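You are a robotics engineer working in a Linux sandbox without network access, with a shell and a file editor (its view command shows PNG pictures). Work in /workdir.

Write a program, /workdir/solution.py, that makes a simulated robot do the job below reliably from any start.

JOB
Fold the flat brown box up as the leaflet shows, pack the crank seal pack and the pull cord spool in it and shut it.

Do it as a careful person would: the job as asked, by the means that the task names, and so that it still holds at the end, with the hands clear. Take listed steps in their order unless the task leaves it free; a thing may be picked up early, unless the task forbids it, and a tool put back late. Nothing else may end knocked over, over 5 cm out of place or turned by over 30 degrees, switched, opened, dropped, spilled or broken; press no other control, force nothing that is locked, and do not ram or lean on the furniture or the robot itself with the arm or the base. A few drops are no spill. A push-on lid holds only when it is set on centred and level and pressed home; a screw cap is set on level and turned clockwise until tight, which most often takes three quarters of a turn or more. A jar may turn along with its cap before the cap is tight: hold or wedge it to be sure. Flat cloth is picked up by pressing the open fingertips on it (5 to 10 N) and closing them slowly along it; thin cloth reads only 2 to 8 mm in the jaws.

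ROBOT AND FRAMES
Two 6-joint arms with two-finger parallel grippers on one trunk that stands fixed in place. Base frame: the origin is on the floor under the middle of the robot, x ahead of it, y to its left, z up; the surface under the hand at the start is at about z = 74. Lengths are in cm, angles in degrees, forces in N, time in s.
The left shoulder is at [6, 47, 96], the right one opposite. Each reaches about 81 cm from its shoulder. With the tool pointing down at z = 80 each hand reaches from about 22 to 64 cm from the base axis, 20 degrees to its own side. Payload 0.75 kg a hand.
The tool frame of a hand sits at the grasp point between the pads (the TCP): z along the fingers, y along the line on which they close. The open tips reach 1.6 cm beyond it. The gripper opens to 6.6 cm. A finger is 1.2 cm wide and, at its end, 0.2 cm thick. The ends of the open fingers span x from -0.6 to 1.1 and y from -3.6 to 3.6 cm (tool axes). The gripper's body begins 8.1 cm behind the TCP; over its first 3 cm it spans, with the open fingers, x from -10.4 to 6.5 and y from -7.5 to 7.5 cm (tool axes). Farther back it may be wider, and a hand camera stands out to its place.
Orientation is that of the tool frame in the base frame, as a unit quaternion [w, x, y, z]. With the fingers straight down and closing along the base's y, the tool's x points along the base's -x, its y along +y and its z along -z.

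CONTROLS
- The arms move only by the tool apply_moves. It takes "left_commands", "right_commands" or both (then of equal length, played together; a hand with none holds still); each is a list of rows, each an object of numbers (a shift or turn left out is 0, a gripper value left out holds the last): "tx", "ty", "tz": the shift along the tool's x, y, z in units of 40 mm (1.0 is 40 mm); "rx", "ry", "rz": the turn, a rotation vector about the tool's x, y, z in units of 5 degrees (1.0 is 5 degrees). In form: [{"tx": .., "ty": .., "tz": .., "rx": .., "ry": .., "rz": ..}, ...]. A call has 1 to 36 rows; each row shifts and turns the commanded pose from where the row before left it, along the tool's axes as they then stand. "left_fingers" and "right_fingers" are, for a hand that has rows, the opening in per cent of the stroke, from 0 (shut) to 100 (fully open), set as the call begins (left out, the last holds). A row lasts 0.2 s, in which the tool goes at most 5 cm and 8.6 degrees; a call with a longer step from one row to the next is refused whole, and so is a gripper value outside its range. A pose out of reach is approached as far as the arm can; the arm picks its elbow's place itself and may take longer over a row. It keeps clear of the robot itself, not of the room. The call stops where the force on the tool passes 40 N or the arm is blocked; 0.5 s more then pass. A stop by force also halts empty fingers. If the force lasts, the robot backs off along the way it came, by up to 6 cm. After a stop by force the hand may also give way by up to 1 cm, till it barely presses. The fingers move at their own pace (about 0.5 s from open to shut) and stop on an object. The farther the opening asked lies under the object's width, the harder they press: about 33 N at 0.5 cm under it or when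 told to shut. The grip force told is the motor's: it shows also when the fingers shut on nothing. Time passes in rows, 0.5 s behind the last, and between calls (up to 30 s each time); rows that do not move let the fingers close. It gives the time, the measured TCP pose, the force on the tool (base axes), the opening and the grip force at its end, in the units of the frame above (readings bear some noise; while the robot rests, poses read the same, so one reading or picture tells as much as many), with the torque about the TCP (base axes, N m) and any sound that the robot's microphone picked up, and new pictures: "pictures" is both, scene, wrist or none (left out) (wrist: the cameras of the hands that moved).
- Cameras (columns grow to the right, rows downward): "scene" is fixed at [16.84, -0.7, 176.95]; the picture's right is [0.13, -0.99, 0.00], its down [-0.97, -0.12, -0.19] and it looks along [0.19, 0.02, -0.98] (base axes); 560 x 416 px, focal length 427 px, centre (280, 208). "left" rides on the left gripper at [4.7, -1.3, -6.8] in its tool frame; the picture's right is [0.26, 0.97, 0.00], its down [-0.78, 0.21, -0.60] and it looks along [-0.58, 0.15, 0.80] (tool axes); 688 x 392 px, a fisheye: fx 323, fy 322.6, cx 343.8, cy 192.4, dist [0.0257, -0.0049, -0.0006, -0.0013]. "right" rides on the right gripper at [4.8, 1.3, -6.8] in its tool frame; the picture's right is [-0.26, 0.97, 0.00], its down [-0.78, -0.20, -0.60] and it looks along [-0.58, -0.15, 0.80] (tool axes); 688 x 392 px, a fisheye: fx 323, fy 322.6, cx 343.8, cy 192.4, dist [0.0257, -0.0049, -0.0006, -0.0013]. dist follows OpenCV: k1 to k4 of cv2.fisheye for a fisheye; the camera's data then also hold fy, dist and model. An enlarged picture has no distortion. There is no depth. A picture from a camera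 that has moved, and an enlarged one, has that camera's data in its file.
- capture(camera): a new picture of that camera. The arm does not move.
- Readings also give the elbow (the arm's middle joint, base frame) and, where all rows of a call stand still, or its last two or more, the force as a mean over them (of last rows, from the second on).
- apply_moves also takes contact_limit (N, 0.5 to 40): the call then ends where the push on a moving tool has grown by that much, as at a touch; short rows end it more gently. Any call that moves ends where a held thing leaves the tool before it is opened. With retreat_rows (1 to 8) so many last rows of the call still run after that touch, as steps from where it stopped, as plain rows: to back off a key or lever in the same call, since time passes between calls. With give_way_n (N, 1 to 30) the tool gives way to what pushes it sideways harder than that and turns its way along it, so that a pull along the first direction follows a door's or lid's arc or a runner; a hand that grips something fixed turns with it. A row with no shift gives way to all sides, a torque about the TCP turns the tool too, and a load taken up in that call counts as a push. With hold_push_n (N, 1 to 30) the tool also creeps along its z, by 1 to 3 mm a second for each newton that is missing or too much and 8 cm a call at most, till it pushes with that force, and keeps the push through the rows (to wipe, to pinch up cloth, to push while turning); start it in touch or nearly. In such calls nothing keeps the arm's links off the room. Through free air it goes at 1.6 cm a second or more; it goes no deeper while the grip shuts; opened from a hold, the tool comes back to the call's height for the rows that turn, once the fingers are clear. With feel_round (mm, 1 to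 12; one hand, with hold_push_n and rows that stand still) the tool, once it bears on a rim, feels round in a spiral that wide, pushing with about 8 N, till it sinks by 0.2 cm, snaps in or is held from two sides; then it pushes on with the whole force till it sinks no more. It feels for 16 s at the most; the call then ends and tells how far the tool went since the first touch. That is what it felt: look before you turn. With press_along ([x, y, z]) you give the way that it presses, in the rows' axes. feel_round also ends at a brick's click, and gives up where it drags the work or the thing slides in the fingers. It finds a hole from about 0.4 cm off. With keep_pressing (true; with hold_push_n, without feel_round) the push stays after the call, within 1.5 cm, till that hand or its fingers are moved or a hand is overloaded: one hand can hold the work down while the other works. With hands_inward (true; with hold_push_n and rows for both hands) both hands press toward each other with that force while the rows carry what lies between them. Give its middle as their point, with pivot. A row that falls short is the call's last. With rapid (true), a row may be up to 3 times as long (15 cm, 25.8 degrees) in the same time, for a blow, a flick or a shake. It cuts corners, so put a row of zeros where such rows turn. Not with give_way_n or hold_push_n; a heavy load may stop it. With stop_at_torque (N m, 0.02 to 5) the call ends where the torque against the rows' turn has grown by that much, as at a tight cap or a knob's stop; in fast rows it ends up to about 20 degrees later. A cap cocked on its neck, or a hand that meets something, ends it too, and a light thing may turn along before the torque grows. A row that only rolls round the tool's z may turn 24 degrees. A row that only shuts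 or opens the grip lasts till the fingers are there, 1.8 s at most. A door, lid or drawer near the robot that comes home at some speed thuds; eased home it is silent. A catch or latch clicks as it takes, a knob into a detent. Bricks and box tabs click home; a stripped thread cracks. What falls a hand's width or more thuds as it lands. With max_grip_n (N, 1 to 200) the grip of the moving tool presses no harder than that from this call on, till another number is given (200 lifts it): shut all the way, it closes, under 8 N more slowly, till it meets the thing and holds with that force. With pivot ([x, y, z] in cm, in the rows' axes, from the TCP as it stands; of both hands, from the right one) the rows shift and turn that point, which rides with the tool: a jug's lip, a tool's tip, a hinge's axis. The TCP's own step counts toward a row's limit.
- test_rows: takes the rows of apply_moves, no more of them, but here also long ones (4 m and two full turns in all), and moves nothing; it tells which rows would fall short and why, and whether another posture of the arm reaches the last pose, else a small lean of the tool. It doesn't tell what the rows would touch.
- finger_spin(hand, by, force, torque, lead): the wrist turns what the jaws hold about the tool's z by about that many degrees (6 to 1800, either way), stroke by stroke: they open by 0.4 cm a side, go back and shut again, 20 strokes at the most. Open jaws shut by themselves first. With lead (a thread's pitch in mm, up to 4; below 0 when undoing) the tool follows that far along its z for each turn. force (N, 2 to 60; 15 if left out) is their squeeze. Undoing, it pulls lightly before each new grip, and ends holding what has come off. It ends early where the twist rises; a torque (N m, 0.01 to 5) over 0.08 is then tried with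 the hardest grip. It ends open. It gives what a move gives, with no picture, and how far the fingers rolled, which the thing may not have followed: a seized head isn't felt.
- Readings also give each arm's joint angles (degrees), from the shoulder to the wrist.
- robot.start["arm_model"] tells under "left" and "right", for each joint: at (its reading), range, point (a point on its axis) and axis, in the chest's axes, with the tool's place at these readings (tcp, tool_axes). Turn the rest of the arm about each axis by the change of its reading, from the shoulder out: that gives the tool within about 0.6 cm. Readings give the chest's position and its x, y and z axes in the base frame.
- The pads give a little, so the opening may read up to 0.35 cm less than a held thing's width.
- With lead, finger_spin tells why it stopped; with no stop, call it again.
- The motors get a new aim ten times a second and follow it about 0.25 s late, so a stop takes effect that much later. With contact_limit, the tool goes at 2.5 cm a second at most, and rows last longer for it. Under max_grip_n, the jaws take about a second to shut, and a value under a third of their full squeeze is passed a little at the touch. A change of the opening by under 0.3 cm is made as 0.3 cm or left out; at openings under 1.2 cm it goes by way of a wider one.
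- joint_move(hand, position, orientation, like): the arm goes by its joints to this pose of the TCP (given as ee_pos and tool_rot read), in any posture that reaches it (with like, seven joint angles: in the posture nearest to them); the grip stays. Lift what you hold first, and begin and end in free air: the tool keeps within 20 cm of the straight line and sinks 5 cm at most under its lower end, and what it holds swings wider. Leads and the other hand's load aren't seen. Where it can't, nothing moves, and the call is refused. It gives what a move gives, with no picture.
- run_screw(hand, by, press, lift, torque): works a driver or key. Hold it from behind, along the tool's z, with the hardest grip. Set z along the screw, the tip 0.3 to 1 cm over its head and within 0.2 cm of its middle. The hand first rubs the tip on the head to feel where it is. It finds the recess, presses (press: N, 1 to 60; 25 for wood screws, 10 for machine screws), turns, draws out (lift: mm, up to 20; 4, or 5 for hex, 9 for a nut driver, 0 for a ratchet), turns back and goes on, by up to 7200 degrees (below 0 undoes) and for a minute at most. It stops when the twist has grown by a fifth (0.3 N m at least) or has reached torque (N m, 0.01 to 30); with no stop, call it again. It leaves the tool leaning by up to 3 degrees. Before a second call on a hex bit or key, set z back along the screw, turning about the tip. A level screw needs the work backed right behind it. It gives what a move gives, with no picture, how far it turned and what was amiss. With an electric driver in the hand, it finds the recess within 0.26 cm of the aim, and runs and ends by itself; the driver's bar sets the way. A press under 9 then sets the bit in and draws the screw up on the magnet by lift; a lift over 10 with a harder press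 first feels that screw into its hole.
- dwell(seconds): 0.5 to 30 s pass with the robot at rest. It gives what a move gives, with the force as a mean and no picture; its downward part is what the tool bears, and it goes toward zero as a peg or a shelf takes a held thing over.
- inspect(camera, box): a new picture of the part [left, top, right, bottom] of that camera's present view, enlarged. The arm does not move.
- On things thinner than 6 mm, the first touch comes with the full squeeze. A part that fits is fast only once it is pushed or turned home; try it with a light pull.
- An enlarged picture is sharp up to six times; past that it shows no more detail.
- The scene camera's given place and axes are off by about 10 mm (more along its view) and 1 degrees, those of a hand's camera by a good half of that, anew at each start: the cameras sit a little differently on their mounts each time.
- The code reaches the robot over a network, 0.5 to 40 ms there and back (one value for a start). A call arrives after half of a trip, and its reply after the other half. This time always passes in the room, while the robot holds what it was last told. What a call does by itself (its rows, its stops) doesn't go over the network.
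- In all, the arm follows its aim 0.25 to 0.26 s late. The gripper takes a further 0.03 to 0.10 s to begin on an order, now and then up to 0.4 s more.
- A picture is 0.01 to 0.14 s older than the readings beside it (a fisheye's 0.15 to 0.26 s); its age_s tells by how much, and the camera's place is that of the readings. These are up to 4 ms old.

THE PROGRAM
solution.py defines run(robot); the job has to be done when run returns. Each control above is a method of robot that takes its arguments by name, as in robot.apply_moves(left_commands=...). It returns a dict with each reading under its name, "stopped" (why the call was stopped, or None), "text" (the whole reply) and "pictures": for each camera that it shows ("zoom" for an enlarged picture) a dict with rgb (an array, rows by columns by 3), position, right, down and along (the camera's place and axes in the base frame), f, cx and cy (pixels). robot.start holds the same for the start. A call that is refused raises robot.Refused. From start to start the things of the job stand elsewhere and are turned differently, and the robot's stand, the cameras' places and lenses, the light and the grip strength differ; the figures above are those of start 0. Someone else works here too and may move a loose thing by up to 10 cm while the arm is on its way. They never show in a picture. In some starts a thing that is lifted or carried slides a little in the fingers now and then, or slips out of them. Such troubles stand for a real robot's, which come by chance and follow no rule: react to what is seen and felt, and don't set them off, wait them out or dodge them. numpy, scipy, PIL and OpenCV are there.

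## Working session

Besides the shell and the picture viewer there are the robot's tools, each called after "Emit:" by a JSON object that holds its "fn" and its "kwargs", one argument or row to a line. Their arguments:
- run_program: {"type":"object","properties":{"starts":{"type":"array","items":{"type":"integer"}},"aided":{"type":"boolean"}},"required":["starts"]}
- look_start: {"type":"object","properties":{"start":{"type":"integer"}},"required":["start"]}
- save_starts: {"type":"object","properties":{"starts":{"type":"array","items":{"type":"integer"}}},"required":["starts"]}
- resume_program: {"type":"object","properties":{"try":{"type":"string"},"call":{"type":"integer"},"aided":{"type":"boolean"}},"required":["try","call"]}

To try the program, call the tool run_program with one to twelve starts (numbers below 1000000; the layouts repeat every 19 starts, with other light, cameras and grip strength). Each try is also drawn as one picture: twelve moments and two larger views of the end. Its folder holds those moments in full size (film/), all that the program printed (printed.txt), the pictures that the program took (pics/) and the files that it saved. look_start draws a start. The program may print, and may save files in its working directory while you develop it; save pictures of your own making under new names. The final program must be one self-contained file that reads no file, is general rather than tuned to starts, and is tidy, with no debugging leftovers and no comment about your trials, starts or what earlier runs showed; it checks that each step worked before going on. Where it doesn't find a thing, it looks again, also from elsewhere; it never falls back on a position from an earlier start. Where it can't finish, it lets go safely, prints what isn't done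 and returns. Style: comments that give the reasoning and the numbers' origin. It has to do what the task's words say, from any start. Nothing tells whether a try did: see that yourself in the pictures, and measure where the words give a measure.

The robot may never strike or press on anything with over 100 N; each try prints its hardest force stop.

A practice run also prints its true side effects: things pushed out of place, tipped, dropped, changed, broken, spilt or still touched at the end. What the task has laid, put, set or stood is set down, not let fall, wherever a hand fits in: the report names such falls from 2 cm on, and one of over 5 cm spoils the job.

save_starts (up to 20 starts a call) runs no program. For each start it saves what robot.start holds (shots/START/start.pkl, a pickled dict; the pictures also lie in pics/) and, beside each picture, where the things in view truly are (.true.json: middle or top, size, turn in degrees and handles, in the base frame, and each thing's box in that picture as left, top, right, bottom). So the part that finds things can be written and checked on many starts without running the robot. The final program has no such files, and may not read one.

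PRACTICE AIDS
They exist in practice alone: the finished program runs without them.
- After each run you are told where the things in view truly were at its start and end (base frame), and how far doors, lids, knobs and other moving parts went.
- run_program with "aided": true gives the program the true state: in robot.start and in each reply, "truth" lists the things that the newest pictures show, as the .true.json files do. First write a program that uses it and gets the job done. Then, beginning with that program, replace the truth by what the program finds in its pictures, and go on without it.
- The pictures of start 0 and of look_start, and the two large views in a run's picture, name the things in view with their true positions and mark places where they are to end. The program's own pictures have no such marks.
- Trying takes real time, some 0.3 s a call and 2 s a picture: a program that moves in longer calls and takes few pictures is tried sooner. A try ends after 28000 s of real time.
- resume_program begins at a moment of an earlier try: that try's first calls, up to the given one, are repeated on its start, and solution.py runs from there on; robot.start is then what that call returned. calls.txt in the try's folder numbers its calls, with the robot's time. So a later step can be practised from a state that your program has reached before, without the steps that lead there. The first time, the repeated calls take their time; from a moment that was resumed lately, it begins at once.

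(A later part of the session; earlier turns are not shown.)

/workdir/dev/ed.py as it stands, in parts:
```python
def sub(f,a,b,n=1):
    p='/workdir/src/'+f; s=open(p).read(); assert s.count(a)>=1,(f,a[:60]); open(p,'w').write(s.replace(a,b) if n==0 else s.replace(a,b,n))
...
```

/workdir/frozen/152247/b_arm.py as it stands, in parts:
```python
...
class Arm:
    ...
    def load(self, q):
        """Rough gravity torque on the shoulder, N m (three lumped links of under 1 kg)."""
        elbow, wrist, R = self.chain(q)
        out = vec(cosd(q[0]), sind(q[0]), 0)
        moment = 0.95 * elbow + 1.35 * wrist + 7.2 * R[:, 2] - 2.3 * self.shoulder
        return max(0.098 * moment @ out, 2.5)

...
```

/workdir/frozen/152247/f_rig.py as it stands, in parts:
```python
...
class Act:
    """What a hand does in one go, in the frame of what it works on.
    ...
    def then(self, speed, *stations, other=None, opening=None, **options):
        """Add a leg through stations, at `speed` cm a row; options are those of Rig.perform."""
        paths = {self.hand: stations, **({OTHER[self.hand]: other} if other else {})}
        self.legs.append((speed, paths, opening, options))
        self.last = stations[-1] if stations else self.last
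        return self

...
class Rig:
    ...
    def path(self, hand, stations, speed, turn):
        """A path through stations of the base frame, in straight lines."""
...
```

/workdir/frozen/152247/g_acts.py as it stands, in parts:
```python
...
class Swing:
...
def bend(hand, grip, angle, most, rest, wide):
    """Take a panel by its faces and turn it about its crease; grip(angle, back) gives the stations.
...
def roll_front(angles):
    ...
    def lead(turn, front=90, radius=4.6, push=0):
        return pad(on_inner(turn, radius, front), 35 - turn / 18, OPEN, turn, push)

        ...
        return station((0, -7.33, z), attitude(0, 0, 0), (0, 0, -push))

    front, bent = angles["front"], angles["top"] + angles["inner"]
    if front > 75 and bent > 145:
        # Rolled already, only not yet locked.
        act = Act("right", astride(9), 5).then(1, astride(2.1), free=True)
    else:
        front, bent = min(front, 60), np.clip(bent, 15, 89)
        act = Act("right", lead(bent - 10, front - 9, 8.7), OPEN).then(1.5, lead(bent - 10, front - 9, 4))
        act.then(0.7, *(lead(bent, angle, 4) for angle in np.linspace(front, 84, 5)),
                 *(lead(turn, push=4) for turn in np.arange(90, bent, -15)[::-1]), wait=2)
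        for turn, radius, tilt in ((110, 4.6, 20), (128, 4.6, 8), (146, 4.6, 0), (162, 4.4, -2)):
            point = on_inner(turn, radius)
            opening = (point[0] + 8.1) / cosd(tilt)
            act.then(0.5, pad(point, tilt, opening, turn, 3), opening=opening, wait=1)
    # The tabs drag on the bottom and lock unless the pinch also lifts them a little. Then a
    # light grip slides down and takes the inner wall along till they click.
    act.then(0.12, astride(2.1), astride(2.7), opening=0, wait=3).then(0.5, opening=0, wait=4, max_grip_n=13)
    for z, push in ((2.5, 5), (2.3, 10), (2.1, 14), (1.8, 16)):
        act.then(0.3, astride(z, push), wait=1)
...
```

```bash
cd /workdir && for s in 3 1; do echo == $s; grep -A34 "STEP roll" runs/053_start$s/log.txt | head -44 | cut -c1-250; done
```

```text
== 3
STEP roll the front wall over the ears call 277 t507 cpu60 {'side+': 86, 'be+': 88, 'front': 46, 'fe+': 89, 'inner': 17, 'top': 5, 'side-': 87, 'be-': 88, 'fe-': 89}
PLAN 0.73 [36.49  1.97 -6.99] () [0.]
WAY 0 right 0.0
#278 t509 n2 R[ -0.   -21.59   8.68] e[-0.01  0.23  0.38] F[ 4  3 -3] o6.6
SEEN #281 S+R s0 fit350 mis0.0 [36.46  1.95 -7.02] d[ 0.36 -0.35 -0.02] top 7.5~1.4(4.6) inner 13.9~1.5(17.0) cpu60
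#282 t512 n4 R[ -0.   -18.47   5.16] e[ 0.21 -0.01  0.09] F[-2 -3  2] o6.6
#283 t518 n29 R[-0.   -5.43  5.05] e[-0.15 -0.16 -0.33] F[-3 -4  4] o6.6 front=90 fe+=91 inner=61 top=32
#284 t519 n4 R[-0.   -5.41  4.05] e[-0.07 -0.22 -0.29] F[-4 -5  4] o5.7 inner=80 top=33
#285 t520 n3 R[-0.   -5.71  3.32] e[-0.01 -0.21 -0.27] F[-4 -5  4] o4.8 inner=98
#286 t522 n3 R[-0.   -6.2   2.54] e[ 0.01 -0.3  -0.23] F[-4 -4  3] o3.8 fe+=90 inner=120 top=28
#287 t523 n3 R[-0.   -6.79  2.08] e[0.   0.06 0.11] F[-3 -2  3] o2.7 inner=127 top=31
#288 t526 n14 R[-0.   -7.33  2.7 ] e[-0.17 -0.03 -0.4 ] F[  1   5 -11] o0.8 side+=88 inner=121 top=58 box[36.   2.2 -7. ]
#289 t528 n4 R[-0.   -7.33  2.7 ] e[-0.19 -0.05 -0.39] F[ 4  8 -9] o0.8
#290 t529 n3 R[-0.   -7.33  2.5 ] e[-0.16 -0.08 -0.37] F[ 2  5 13] o0.8 inner=120 top=60
#291 t530 n3 R[-0.   -7.33  2.3 ] e[-0.15 -0.07 -0.18] F[ 2  5 16] o0.8
#292 t531 n3 R[-0.   -7.33  2.1 ] e[-0.15 -0.1  -0.04] F[ 0  4 19] o0.8
#293 t533 n2 R[-0.   -7.33  1.8 ] e[-0.16 -0.1  -0.05] F[-1  2 18] o0.9 inner=119 top=61
#294 t534 n3 R[-0.16 -7.43  1.75] e[-0.05  0.08  0.23] F[-2 -2 -6] o0.8
#295 t535 n3 R[-0.16 -7.43  1.75] e[0.02 0.37 0.38] F[ 0  1 -2] o3.1 front=89 inner=109 top=51
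#296 t537 n5 R[-0.   -7.33  9.  ] e[ 0.01  0.06 -0.04] F[ 1  1 -3] o3.0 front=52 inner=70 top=34
SEEN #299 S+R s0 fit285 mis0.2 [36.17  1.61 -7.22] d[ 0.17 -0.59 -0.22] front 52.5~0.8(51.9) top 61.6~2.0(34.1) inner 41.3~2.1(69.6) side+ 88.8~0.7(87.9) fe+ 89.2~6.0(88.7) side- 85.4~0.9(87.9) fe- 88.9~5.9(88.7) cpu61
RESULT roll the front wall over the ears True 0
PLAN 0.73 [36.17  1.61 -7.22] () [0.]
WAY 0 right 0.0
#300 t541 n6 R[ -0.   -10.43  10.59] e[0.08 0.25 0.13] F[ 4  5 -2] o6.5
SEEN #303 S+R s0 fit331 mis0.0 [36.37  1.85 -7.29] d[ 0.37 -0.35 -0.29] top 61.2~1.9(34.1) inner 41.6~2.0(69.6) fe+ 89.2~6.0(88.7) side- 85.2~0.7(87.9) fe- 89.1~5.9(88.7) cpu62
#304 t544 n4 R[ -0.   -12.95   6.63] e[-0.07  0.07  0.03] F[1 1 2] o6.5
#305 t547 n16 R[-0.   -5.43  5.05] e[-0.02 -0.42 -0.83] F[-3 -6  2] o6.6 front=69
#306 t549 n4 R[-0.   -5.41  4.05] e[-0.02 -0.5  -0.66] F[2 2 1] o5.7 front=71 inner=75 stopped in row 4 (right hand): the held thing left the tool; the commanded pose is now the measured one
#307 t550 n1 L[0.06 4.44 0.3 ] e[-0.3   0.15  0.02] F[ 4 -1 24] o0.0 R[-0.   -5.41  4.05] e[-0.04 -0.47 -0.64] F[ 4  4 -5] o5.7
#308 t551 n3 R[-0.   -5.71  3.32] e[-0.09 -0.39 -0.52] F[-2 -7  1] o5.0 side+=91 front=73 fe+=95 inner=102 top=18 side-=91 fe-=94
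#309 t552 n3 R[-0.   -6.2   2.54] e[-0.09  0.08  0.1 ] F[-4 -8  3] o4.8 front=77 fe+=97 inner=116 top=5 side-=92 fe-=96
#310 t553 n3 R[-0.   -6.79  2.08] e[-0.09  0.61  0.42] F[-2 -1  3] o4.8
#311 t556 n14 R[-0.   -7.33  2.7 ] e[-0.55  0.79 -0.07] F[ 2 12 -5] o4.8 fe+=89 fe-=89 box[35.5  2.  -8. ]
#312 t558 n4 R[-0.   -7.33  2.7 ] e[-0.55  0.76 -0.02] F[ 3 12 -4] o4.9 front=76 inner=111 top=9
== 1
STEP roll the front wall over the ears call 275 t504 cpu58 {'front': 45, 'top': 17, 'fe-': 89, 'side-': 87, 'inner': 4, 'fe+': 88, 'side+': 87, 'be-': 88, 'be+': 88}
PLAN 1.46 [35.  -2.  -7.5] () [inf]
SLIDE [40.45  8.13  7.56] -> [35.  -2.  -7.5] [35.  -2.  -7.5] 19 ('left', array([-8.94,  1.59,  6.49])) []
#276 t508 n12 L[-0.2   4.47  8.77] e[-0.17 -0.06 -0.01] F[-2  0 -4] o0.0 front=44 box[40.2  8.2  7. ]
#277 t511 n11 R[-16.01 -42.61  32.43] e[-0.01  0.09  0.15] F[5 2 3] o6.6
#278 t514 n14 L[-9.12  2.   10.49] e[ 0.08  0.09 -0.18] F[-3  7  0] o3.0
SEEN #281 S+L s0 fit365 mis2.4 [40.22  8.2   7.5 ] d[0.02 0.   0.5 ] top 10.7~1.7(16.8) inner 11.2~1.7(3.9) cpu58
#282 t517 n4 L[-8.87  2.    4.89] e[-0.09 -0.04  0.11] F[ 0 -3  3] o3.0
#283 t519 n3 L[-8.87  2.    4.89] e[ 0.01 -0.06  0.06] F[ 0 -2 11] o0.2
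#284 t523 n18 L[-14.56  -5.21   4.89] e[0.27 0.03 0.13] F[-3  9  1] o0.2 box[35.4 -1.8 -7. ]
#285 t524 n3 L[-8.87  2.    4.89] e[0.13 0.06 0.08] F[-1  3  2] o3.0
#286 t526 n4 L[-9.12  2.   10.49] e[0.19 0.01 0.1 ] F[ 0  0 -3] o3.0
SEEN #289 S+L s0 fit396 mis0.9 [35.31 -1.7  -6.63] d[-0.09  0.1   0.37] top 10.9~1.7(16.8) inner 11.3~1.7(3.9) cpu59
PLAN 0.21 [35.31 -1.7  -6.63] () [0.]
WAY 0 right 0.0
#290 t531 n15 L[-0.   4.5  9. ] e[-0.05 -0.05  0.12] F[ 7 -5 -2] o0.0
SEEN #293 S+L s0 fit287 mis0.2 [35.39 -1.63 -6.64] d[-0.01  0.17  0.36] top 11.0~1.7(16.8) inner 11.2~1.7(3.9) cpu60
#294 t534 n4 L[-0.   4.5  1.5] e[-0.03 -0.    0.03] F[-4  3  3] o0.0
#295 t536 n10 L[-0.   4.5  0.3] e[ 0.18 -0.06 -0.03] F[10 -8 20] o0.0
#296 t539 n10 R[ -0.   -21.82   8.42] e[-0.01 -0.09  0.12] F[0 1 3] o6.6
SEEN #299 S+R s0 fit290 mis0.0 [35.34 -1.71 -6.63] d[ 0.04 -0.01  0.37] top 10.9~1.6(16.8) inner 11.3~1.7(3.9) cpu60
#300 t542 n4 R[ -0.   -18.65   4.94] e[-0.1  -0.22  0.08] F[-3 -3  3] o6.6
#301 t548 n29 R[-0.   -5.43  5.05] e[-0.17 -0.17 -0.29] F[-4 -4  5] o6.6 front=88 top=75 fe-=90 inner=15
#302 t550 n4 R[-0.   -5.41  4.05] e[-0.13 -0.22 -0.09] F[-3 -6  5] o5.7 front=86 top=93 side-=90 side+=90
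#303 t551 n3 R[-0.   -5.71  3.32] e[-0.15 -0.23 -0.07] F[-3 -5  4] o4.8 front=88 top=96 inner=31
#304 t552 n3 R[-0.   -6.2   2.54] e[-0.15 -0.08  0.12] F[-3 -5  4] o3.9 inner=48
#305 t553 n3 R[-0.   -6.79  2.08] e[-0.18  0.16  0.21] F[-3 -1  4] o2.5 top=97 inner=63
#306 t557 n14 R[-0.   -7.33  2.7 ] e[-0.22  0.2  -0.14] F[  2   7 -10] o0.8 front=90 top=70 inner=110
#307 t558 n4 R[-0.   -7.33  2.7 ] e[-0.25  0.18 -0.13] F[  1   7 -10] o0.9
#308 t559 n3 R[-0.   -7.33  2.5 ] e[-0.26  0.18 -0.  ] F[0 3 9] o0.9
#309 t560 n3 R[-0.   -7.33  2.3 ] e[-0.22  0.19  0.15] F[ 1  7 17] o0.9 top=77 inner=103
#310 t561 n3 R[-0.   -7.33  2.1 ] e[-0.22  0.18  0.25] F[-1  4 18] o0.9 top=81 inner=99 heard: click, click
#311 t562 n2 R[-0.   -7.33  1.8 ] e[-0.21  0.2   0.53] F[ 0  6 22] o0.9
#312 t563 n3 R[-0.21 -7.13  2.33] e[-0.04 -0.02 -0.02] F[ 3  2 -6] o0.9
#313 t565 n3 R[-0.21 -7.13  2.33] e[-0.05  0.15  0.02] F[ 1  2 -3] o3.0
```

```bash
cd /workdir && for d in runs/052_start* runs/053_start* runs/051_start* runs/050_start*; do [ -f $d/log.txt ] && { echo "== $d $(grep 'STEP roll' $d/log.txt | grep -oE "'(front|top|inner)': -?[0-9]+" | tr '\n' ' ')"; grep -A40 "STEP roll" $d/log.txt | grep -E '^#' | grep -oE '(top|inner|front)=-?[0-9]+|heard.*' | tr '\n' ' ' | cut -c1-300; echo; }; done
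```

```text
== runs/052_start0 'inner': 3 'top': 15 'front': 46 
front=45 front=57 front=55 front=46 inner=15 top=74 front=89 top=90 inner=25 top=97 inner=45 inner=42 inner=34 top=93 inner=20 top=56 front=61 top=54 front=50 front=48 

== runs/052_start10 'inner': 7 'top': 15 'front': 45 
front=44 

== runs/052_start14 'inner': 1 'top': 10 'front': 48 
inner=13 top=76 front=88 top=95 inner=27 top=97 inner=48 inner=63 inner=111 top=69 front=90 inner=107 top=73 inner=100 top=80 heard: click, click 

== runs/052_start2 

== runs/052_start3 'front': 45 'inner': 5 'top': 16 
front=90 inner=16 top=72 front=88 top=92 inner=28 top=97 inner=48 front=89 inner=63 inner=61 inner=57 front=75 inner=34 top=65 front=50 inner=31 top=55 front=64 top=81 inner=33 top=80 front=50 inner=31 top=55 front=49 

== runs/052_start6 'inner': 4 'front': 45 'top': 17 
inner=15 front=89 top=75 top=94 inner=28 top=97 inner=47 inner=62 inner=59 inner=57 inner=34 front=78 top=66 inner=31 front=50 top=55 front=49 front=52 top=86 inner=33 top=83 inner=31 front=50 top=55 front=49 

== runs/053_start0 'inner': 1 'top': 14 'front': 47 
front=45 inner=13 top=74 front=88 top=94 front=87 inner=33 top=92 inner=47 top=97 front=89 inner=62 inner=109 top=71 front=90 inner=104 top=76 inner=101 top=80 heard: click, click inner=99 

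== runs/053_start1 'front': 45 'top': 17 'inner': 4 
front=44 front=88 top=75 inner=15 front=86 top=93 front=88 top=96 inner=31 inner=48 top=97 inner=63 front=90 top=70 inner=110 top=77 inner=103 top=81 inner=99 heard: click, click 

== runs/053_start11 'front': 45 'top': 17 'inner': 4 
front=88 top=73 inner=15 front=87 top=91 front=88 top=97 inner=29 inner=46 inner=62 inner=64 front=90 top=69 inner=111 top=73 inner=107 top=75 inner=105 top=80 inner=100 heard: click, click 

== runs/053_start12 'inner': 15 'front': 45 'top': 7 
inner=62 front=90 top=28 inner=81 top=29 inner=100 inner=119 top=26 inner=127 top=28 inner=122 top=58 inner=120 top=60 top=61 inner=119 inner=109 front=89 top=50 inner=70 front=52 top=34 front=75 inner=80 inner=70 front=69 inner=97 front=71 top=18 inner=110 front=74 top=9 front=73 inner=105 front=72

== runs/053_start2 'front': 46 'top': 14 'inner': 1 
front=90 top=75 inner=13 front=88 top=96 inner=29 inner=48 top=97 inner=63 front=90 top=69 inner=111 top=75 inner=105 top=81 inner=100 heard: click, click 

== runs/053_start3 'front': 46 'inner': 17 'top': 5 
front=90 inner=61 top=32 inner=80 top=33 inner=98 inner=120 top=28 inner=127 top=31 inner=121 top=58 inner=120 top=60 inner=119 top=61 front=89 inner=109 top=51 front=52 inner=70 top=34 front=69 front=71 inner=75 front=73 inner=102 top=18 front=77 inner=116 top=5 front=76 inner=111 top=9 top=10 inne

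== runs/053_start5 'inner': 11 'top': 10 'front': 45 
front=44 inner=28 top=64 front=89 inner=35 top=76 front=88 inner=37 top=92 inner=49 top=97 inner=63 front=89 inner=112 top=69 inner=108 top=73 inner=100 top=80 heard: click, click 

== runs/053_start8 'front': 46 'inner': 18 'top': 4 
front=90 inner=74 top=19 inner=94 inner=112 top=18 inner=129 top=16 inner=127 top=28 top=31 inner=121 top=58 inner=120 top=60 front=89 inner=109 top=47 front=52 inner=72 top=34 front=90 front=72 inner=79 top=35 inner=99 top=15 front=75 inner=108 top=10 front=73 inner=105 top=14 inner=103 top=15 inne

== runs/051_start3 'front': 46 'inner': 1 'top': 16 
front=88 inner=12 top=78 front=87 inner=14 top=94 front=89 inner=29 top=96 inner=48 inner=61 front=90 inner=111 top=69 inner=106 top=74 inner=100 top=81 heard: click, click 

== runs/050_start1 

== runs/050_start3 

== runs/050_start9 
```

```bash
cd /workdir && for s in 3 1; do echo == $s; grep -A60 "STEP lift the front" runs/053_start$s/log.txt | grep -E "top|inner|front=" | head -24 | cut -c1-220; done; python3 - <<'E'
import json
d=json.load(open('/workdir/shots/3/pics/000_scene.true.json')) if False else None
import glob
print(glob.glob('/workdir/shots/3/pics/*'))
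E
```

```text
== 3
#246 t463 n11 R[  0.12 -14.99   8.71] e[0.01 0.14 0.09] F[ 0  0 -5] o0.0 front=-0 inner=0
#260 t483 n27 R[ -0.   -14.35   5.55] e[0.08 0.42 0.32] F[ 1 -5 -2] o6.6 front=2 inner=38 top=16
#261 t485 n8 R[ -0.   -17.47   2.8 ] e[0.14 0.23 0.25] F[ 3  4 -3] o6.6 front=0 inner=16 top=4
SEEN #265 S+R s0 fit316 mis0.0 [36.46  2.01 -7.04] d[ 0.26 -0.29 -0.04] top 13.6~3.5(3.7) inner 6.2~4.0(16.1) cpu58
STEP stand the front wall up call 265 t488 cpu58 {'side+': 86, 'be+': 88, 'fe+': 88, 'inner': 16, 'top': 4, 'side-': 87, 'be-': 88, 'fe-': 88}
SEEN #269 S+R s0 fit347 mis0.0 [36.49  1.97 -7.09] d[ 0.29 -0.33 -0.09] top 12.2~3.1(3.7) inner 7.9~3.4(16.1) cpu59
#272 t497 n8 R[ -0.   -13.35   6.87] e[0.42 0.11 0.3 ] F[ 0 -4 -3] o6.6 front=15 inner=31 top=14
#273 t504 n29 R[-0.   -3.8  11.53] e[-0.14  0.27  0.09] F[-1 -4  2] o6.6 front=88 inner=24 top=10 fe-=89
#274 t506 n9 R[ -0.  -17.1   9.6] e[0.01 0.19 0.15] F[ 4  4 -3] o6.6 front=46 inner=17 top=5
SEEN #277 S+R s0 fit369 mis0.0 [36.49  1.97 -6.99] d[ 0.39 -0.33  0.01] front 46.1~0.6(46.1) top 7.6~1.5(4.6) inner 13.7~1.5(17.0) cpu59
STEP roll the front wall over the ears call 277 t507 cpu60 {'side+': 86, 'be+': 88, 'front': 46, 'fe+': 89, 'inner': 17, 'top': 5, 'side-': 87, 'be-': 88, 'fe-': 89}
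SEEN #281 S+R s0 fit350 mis0.0 [36.46  1.95 -7.02] d[ 0.36 -0.35 -0.02] top 7.5~1.4(4.6) inner 13.9~1.5(17.0) cpu60
#283 t518 n29 R[-0.   -5.43  5.05] e[-0.15 -0.16 -0.33] F[-3 -4  4] o6.6 front=90 fe+=91 inner=61 top=32
#284 t519 n4 R[-0.   -5.41  4.05] e[-0.07 -0.22 -0.29] F[-4 -5  4] o5.7 inner=80 top=33
#285 t520 n3 R[-0.   -5.71  3.32] e[-0.01 -0.21 -0.27] F[-4 -5  4] o4.8 inner=98
#286 t522 n3 R[-0.   -6.2   2.54] e[ 0.01 -0.3  -0.23] F[-4 -4  3] o3.8 fe+=90 inner=120 top=28
#287 t523 n3 R[-0.   -6.79  2.08] e[0.   0.06 0.11] F[-3 -2  3] o2.7 inner=127 top=31
#288 t526 n14 R[-0.   -7.33  2.7 ] e[-0.17 -0.03 -0.4 ] F[  1   5 -11] o0.8 side+=88 inner=121 top=58 box[36.   2.2 -7. ]
#290 t529 n3 R[-0.   -7.33  2.5 ] e[-0.16 -0.08 -0.37] F[ 2  5 13] o0.8 inner=120 top=60
#293 t533 n2 R[-0.   -7.33  1.8 ] e[-0.16 -0.1  -0.05] F[-1  2 18] o0.9 inner=119 top=61
#295 t535 n3 R[-0.16 -7.43  1.75] e[0.02 0.37 0.38] F[ 0  1 -2] o3.1 front=89 inner=109 top=51
#296 t537 n5 R[-0.   -7.33  9.  ] e[ 0.01  0.06 -0.04] F[ 1  1 -3] o3.0 front=52 inner=70 top=34
SEEN #299 S+R s0 fit285 mis0.2 [36.17  1.61 -7.22] d[ 0.17 -0.59 -0.22] front 52.5~0.8(51.9) top 61.6~2.0(34.1) inner 41.3~2.1(69.6) side+ 88.8~0.7(87.9) fe+ 89.2~6.0(88.7) side- 85.4~0.9(87.9) fe- 88.9~5.9(88.7) cpu61
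SEEN #303 S+R s0 fit331 mis0.0 [36.37  1.85 -7.29] d[ 0.37 -0.35 -0.29] top 61.2~1.9(34.1) inner 41.6~2.0(69.6) fe+ 89.2~6.0(88.7) side- 85.2~0.7(87.9) fe- 89.1~5.9(88.7) cpu62
== 1
#258 t480 n27 R[ -0.   -14.35   5.55] e[-0.24  0.31  0.13] F[ -7 -11   6] o6.6 top=37 inner=16
#259 t483 n8 R[ -0.   -17.47   2.8 ] e[-0.01  0.12  0.11] F[ 8  5 -2] o6.6 top=16 inner=3
SEEN #263 S+R s0 fit285 mis1.5 [40.55  8.19  7.53] d[0.15 0.09 0.53] top 15.6~3.5(15.9) inner 3.9~3.9(3.1) cpu56
STEP stand the front wall up call 263 t485 cpu56 {'top': 16, 'fe-': 88, 'side-': 87, 'inner': 3, 'fe+': 87, 'side+': 87, 'be-': 89, 'be+': 88}
SEEN #267 S+R s0 fit301 mis1.7 [40.57  8.19  7.55] d[0.17 0.09 0.55] top 16.2~3.0(15.9) inner 3.3~3.3(3.1) cpu57
#270 t495 n8 R[ -0.   -13.35   6.87] e[ 0.06 -0.18  0.21] F[-1 -4 -5] o6.6 front=14 top=31 inner=10
#271 t501 n29 R[-0.   -3.8  11.53] e[-0.22  0.3   0.18] F[-7 -6  2] o6.6 front=86 top=27 inner=9 fe+=89
#272 t504 n9 R[ -0.  -17.1   9.6] e[ 0.11  0.1  -0.02] F[ 8  4 -4] o6.6 front=45 top=17 inner=4
SEEN #275 S+R s0 fit304 mis0.5 [40.45  8.13  7.56] d[0.05 0.03 0.56] front 45.0~0.6(44.9) top 10.5~1.7(17.0) inner 11.0~1.8(4.0) cpu58
STEP roll the front wall over the ears call 275 t504 cpu58 {'front': 45, 'top': 17, 'fe-': 89, 'side-': 87, 'inner': 4, 'fe+': 88, 'side+': 87, 'be-': 88, 'be+': 88}
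#276 t508 n12 L[-0.2   4.47  8.77] e[-0.17 -0.06 -0.01] F[-2  0 -4] o0.0 front=44 box[40.2  8.2  7. ]
SEEN #281 S+L s0 fit365 mis2.4 [40.22  8.2   7.5 ] d[0.02 0.   0.5 ] top 10.7~1.7(16.8) inner 11.2~1.7(3.9) cpu58
SEEN #289 S+L s0 fit396 mis0.9 [35.31 -1.7  -6.63] d[-0.09  0.1   0.37] top 10.9~1.7(16.8) inner 11.3~1.7(3.9) cpu59
SEEN #293 S+L s0 fit287 mis0.2 [35.39 -1.63 -6.64] d[-0.01  0.17  0.36] top 11.0~1.7(16.8) inner 11.2~1.7(3.9) cpu60
SEEN #299 S+R s0 fit290 mis0.0 [35.34 -1.71 -6.63] d[ 0.04 -0.01  0.37] top 10.9~1.6(16.8) inner 11.3~1.7(3.9) cpu60
#301 t548 n29 R[-0.   -5.43  5.05] e[-0.17 -0.17 -0.29] F[-4 -4  5] o6.6 front=88 top=75 fe-=90 inner=15
#302 t550 n4 R[-0.   -5.41  4.05] e[-0.13 -0.22 -0.09] F[-3 -6  5] o5.7 front=86 top=93 side-=90 side+=90
#303 t551 n3 R[-0.   -5.71  3.32] e[-0.15 -0.23 -0.07] F[-3 -5  4] o4.8 front=88 top=96 inner=31
#304 t552 n3 R[-0.   -6.2   2.54] e[-0.15 -0.08  0.12] F[-3 -5  4] o3.9 inner=48
#305 t553 n3 R[-0.   -6.79  2.08] e[-0.18  0.16  0.21] F[-3 -1  4] o2.5 top=97 inner=63
#306 t557 n14 R[-0.   -7.33  2.7 ] e[-0.22  0.2  -0.14] F[  2   7 -10] o0.8 front=90 top=70 inner=110
['/workdir/shots/3/pics/000_scene.png', '/workdir/shots/3/pics/000_left.json', '/workdir/shots/3/pics/000_left.png', '/workdir/shots/3/pics/000_scene.json', '/workdir/shots/3/pics/000_scene.true.json', '/workdir/shots/3/pics/000_right.true.json', '/workdir/shots/3/pics/000_right.png', '/workdir/shots/3/pics/000_left.true.json', '/workdir/shots/3/pics/000_right.json']
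```

```bash
cd /workdir && grep "^STEP roll\|^STEP shut" runs/053_start*/log.txt | cut -c1-100 && python3 - <<'E'
import sys; sys.path.insert(0,'dev')
from ed import *
sub('src/g_acts.py','''        act = Act("right", lead(bent - 10, front - 9, 8.7), OPEN).then(1.5, lead(bent - 10, front - 9, 4))
        act.then(0.7, *(lead(bent, angle, 4) for angle in np.linspace(front, 84, 5)),
                 *(lead(turn, push=4) for turn in np.arange(90, bent, -15)[::-1]), wait=2)
''','''        act = Act("right", lead(bent - 10, front - 9, 8.7), OPEN).then(1.5, lead(bent - 10, front - 9, 1.4))
        act.then(0.7, *(lead(bent, angle, 1.4) for angle in np.linspace(front, 84, 5)))
        # Of the two top creases, the one that gives first grows softer and takes the whole bend. That has
        # to be the front wall's: so the finger pushes close to them, and drags outward as it goes.
        for turn, radius, push in ((30, 1.4, 11), (45, 1.5, 12), (60, 1.7, 11), (75, 1.9, 10), (90, 2.2, 9), (102, 2.6, 8), (100, 4.6, 4)):
            if turn > bent:
                act.then(0.3, lead(turn, 90, radius, push))
''')
E
sed -n 1,30p dev/ed.py
```

```text
runs/053_start0/log.txt:STEP roll the front wall over the ears call 349 t582 cpu72 {'inner': 1, 'top
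runs/053_start0/log.txt:STEP shut the lid call 555 t908 cpu93 {'inner': 99, 'back': 32, 'top': 80, '
runs/053_start1/log.txt:STEP roll the front wall over the ears call 275 t504 cpu58 {'front': 45, 'to
runs/053_start1/log.txt:STEP shut the lid call 481 t844 cpu86 {'front': 90, 'top': 81, 'fe-': 90, 's
runs/053_start11/log.txt:STEP roll the front wall over the ears call 294 t532 cpu60 {'side-': 87, 'b
runs/053_start11/log.txt:STEP shut the lid call 475 t810 cpu76 {'side-': 90, 'back': 30, 'be-': 89, 
runs/053_start12/log.txt:STEP roll the front wall over the ears call 316 t584 cpu79 {'side-': 87, 'b
runs/053_start2/log.txt:STEP roll the front wall over the ears call 371 t686 cpu98 {'be-': 89, 'side
runs/053_start2/log.txt:STEP shut the lid call 557 t989 cpu118 {'be-': 89, 'side-': 90, 'back': 31, 
runs/053_start3/log.txt:STEP roll the front wall over the ears call 277 t507 cpu60 {'side+': 86, 'be
runs/053_start5/log.txt:STEP roll the front wall over the ears call 288 t525 cpu71 {'inner': 11, 'si
runs/053_start5/log.txt:STEP shut the lid call 493 t849 cpu94 {'inner': 99, 'side-': 89, 'fe-': 90, 
runs/053_start8/log.txt:STEP roll the front wall over the ears call 289 t527 cpu72 {'be+': 88, 'side
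def sub(f,a,b,n=1):
    p='/workdir/src/'+f; s=open(p).read(); assert s.count(a)>=1,(f,a[:60]); open(p,'w').write(s.replace(a,b) if n==0 else s.replace(a,b,n))
def between(f,a,b,new):
    p='/workdir/src/'+f; s=open(p).read(); i=s.index(a); j=len(s) if b is None else s.index(b,i); open(p,'w').write(s[:i]+new+s[j:])Traceback (most recent call last):
  File "<stdin>", line 3, in <module>
  File "/workdir/dev/ed.py", line 2, in sub
    p='/workdir/src/'+f; s=open(p).read(); assert s.count(a)>=1,(f,a[:60]); open(p,'w').write(s.replace(a,b) if n==0 else s.replace(a,b,n))
                           ~~~~^^^
FileNotFoundError: [Errno 2] No such file or directory: '/workdir/src/src/g_acts.py'
```

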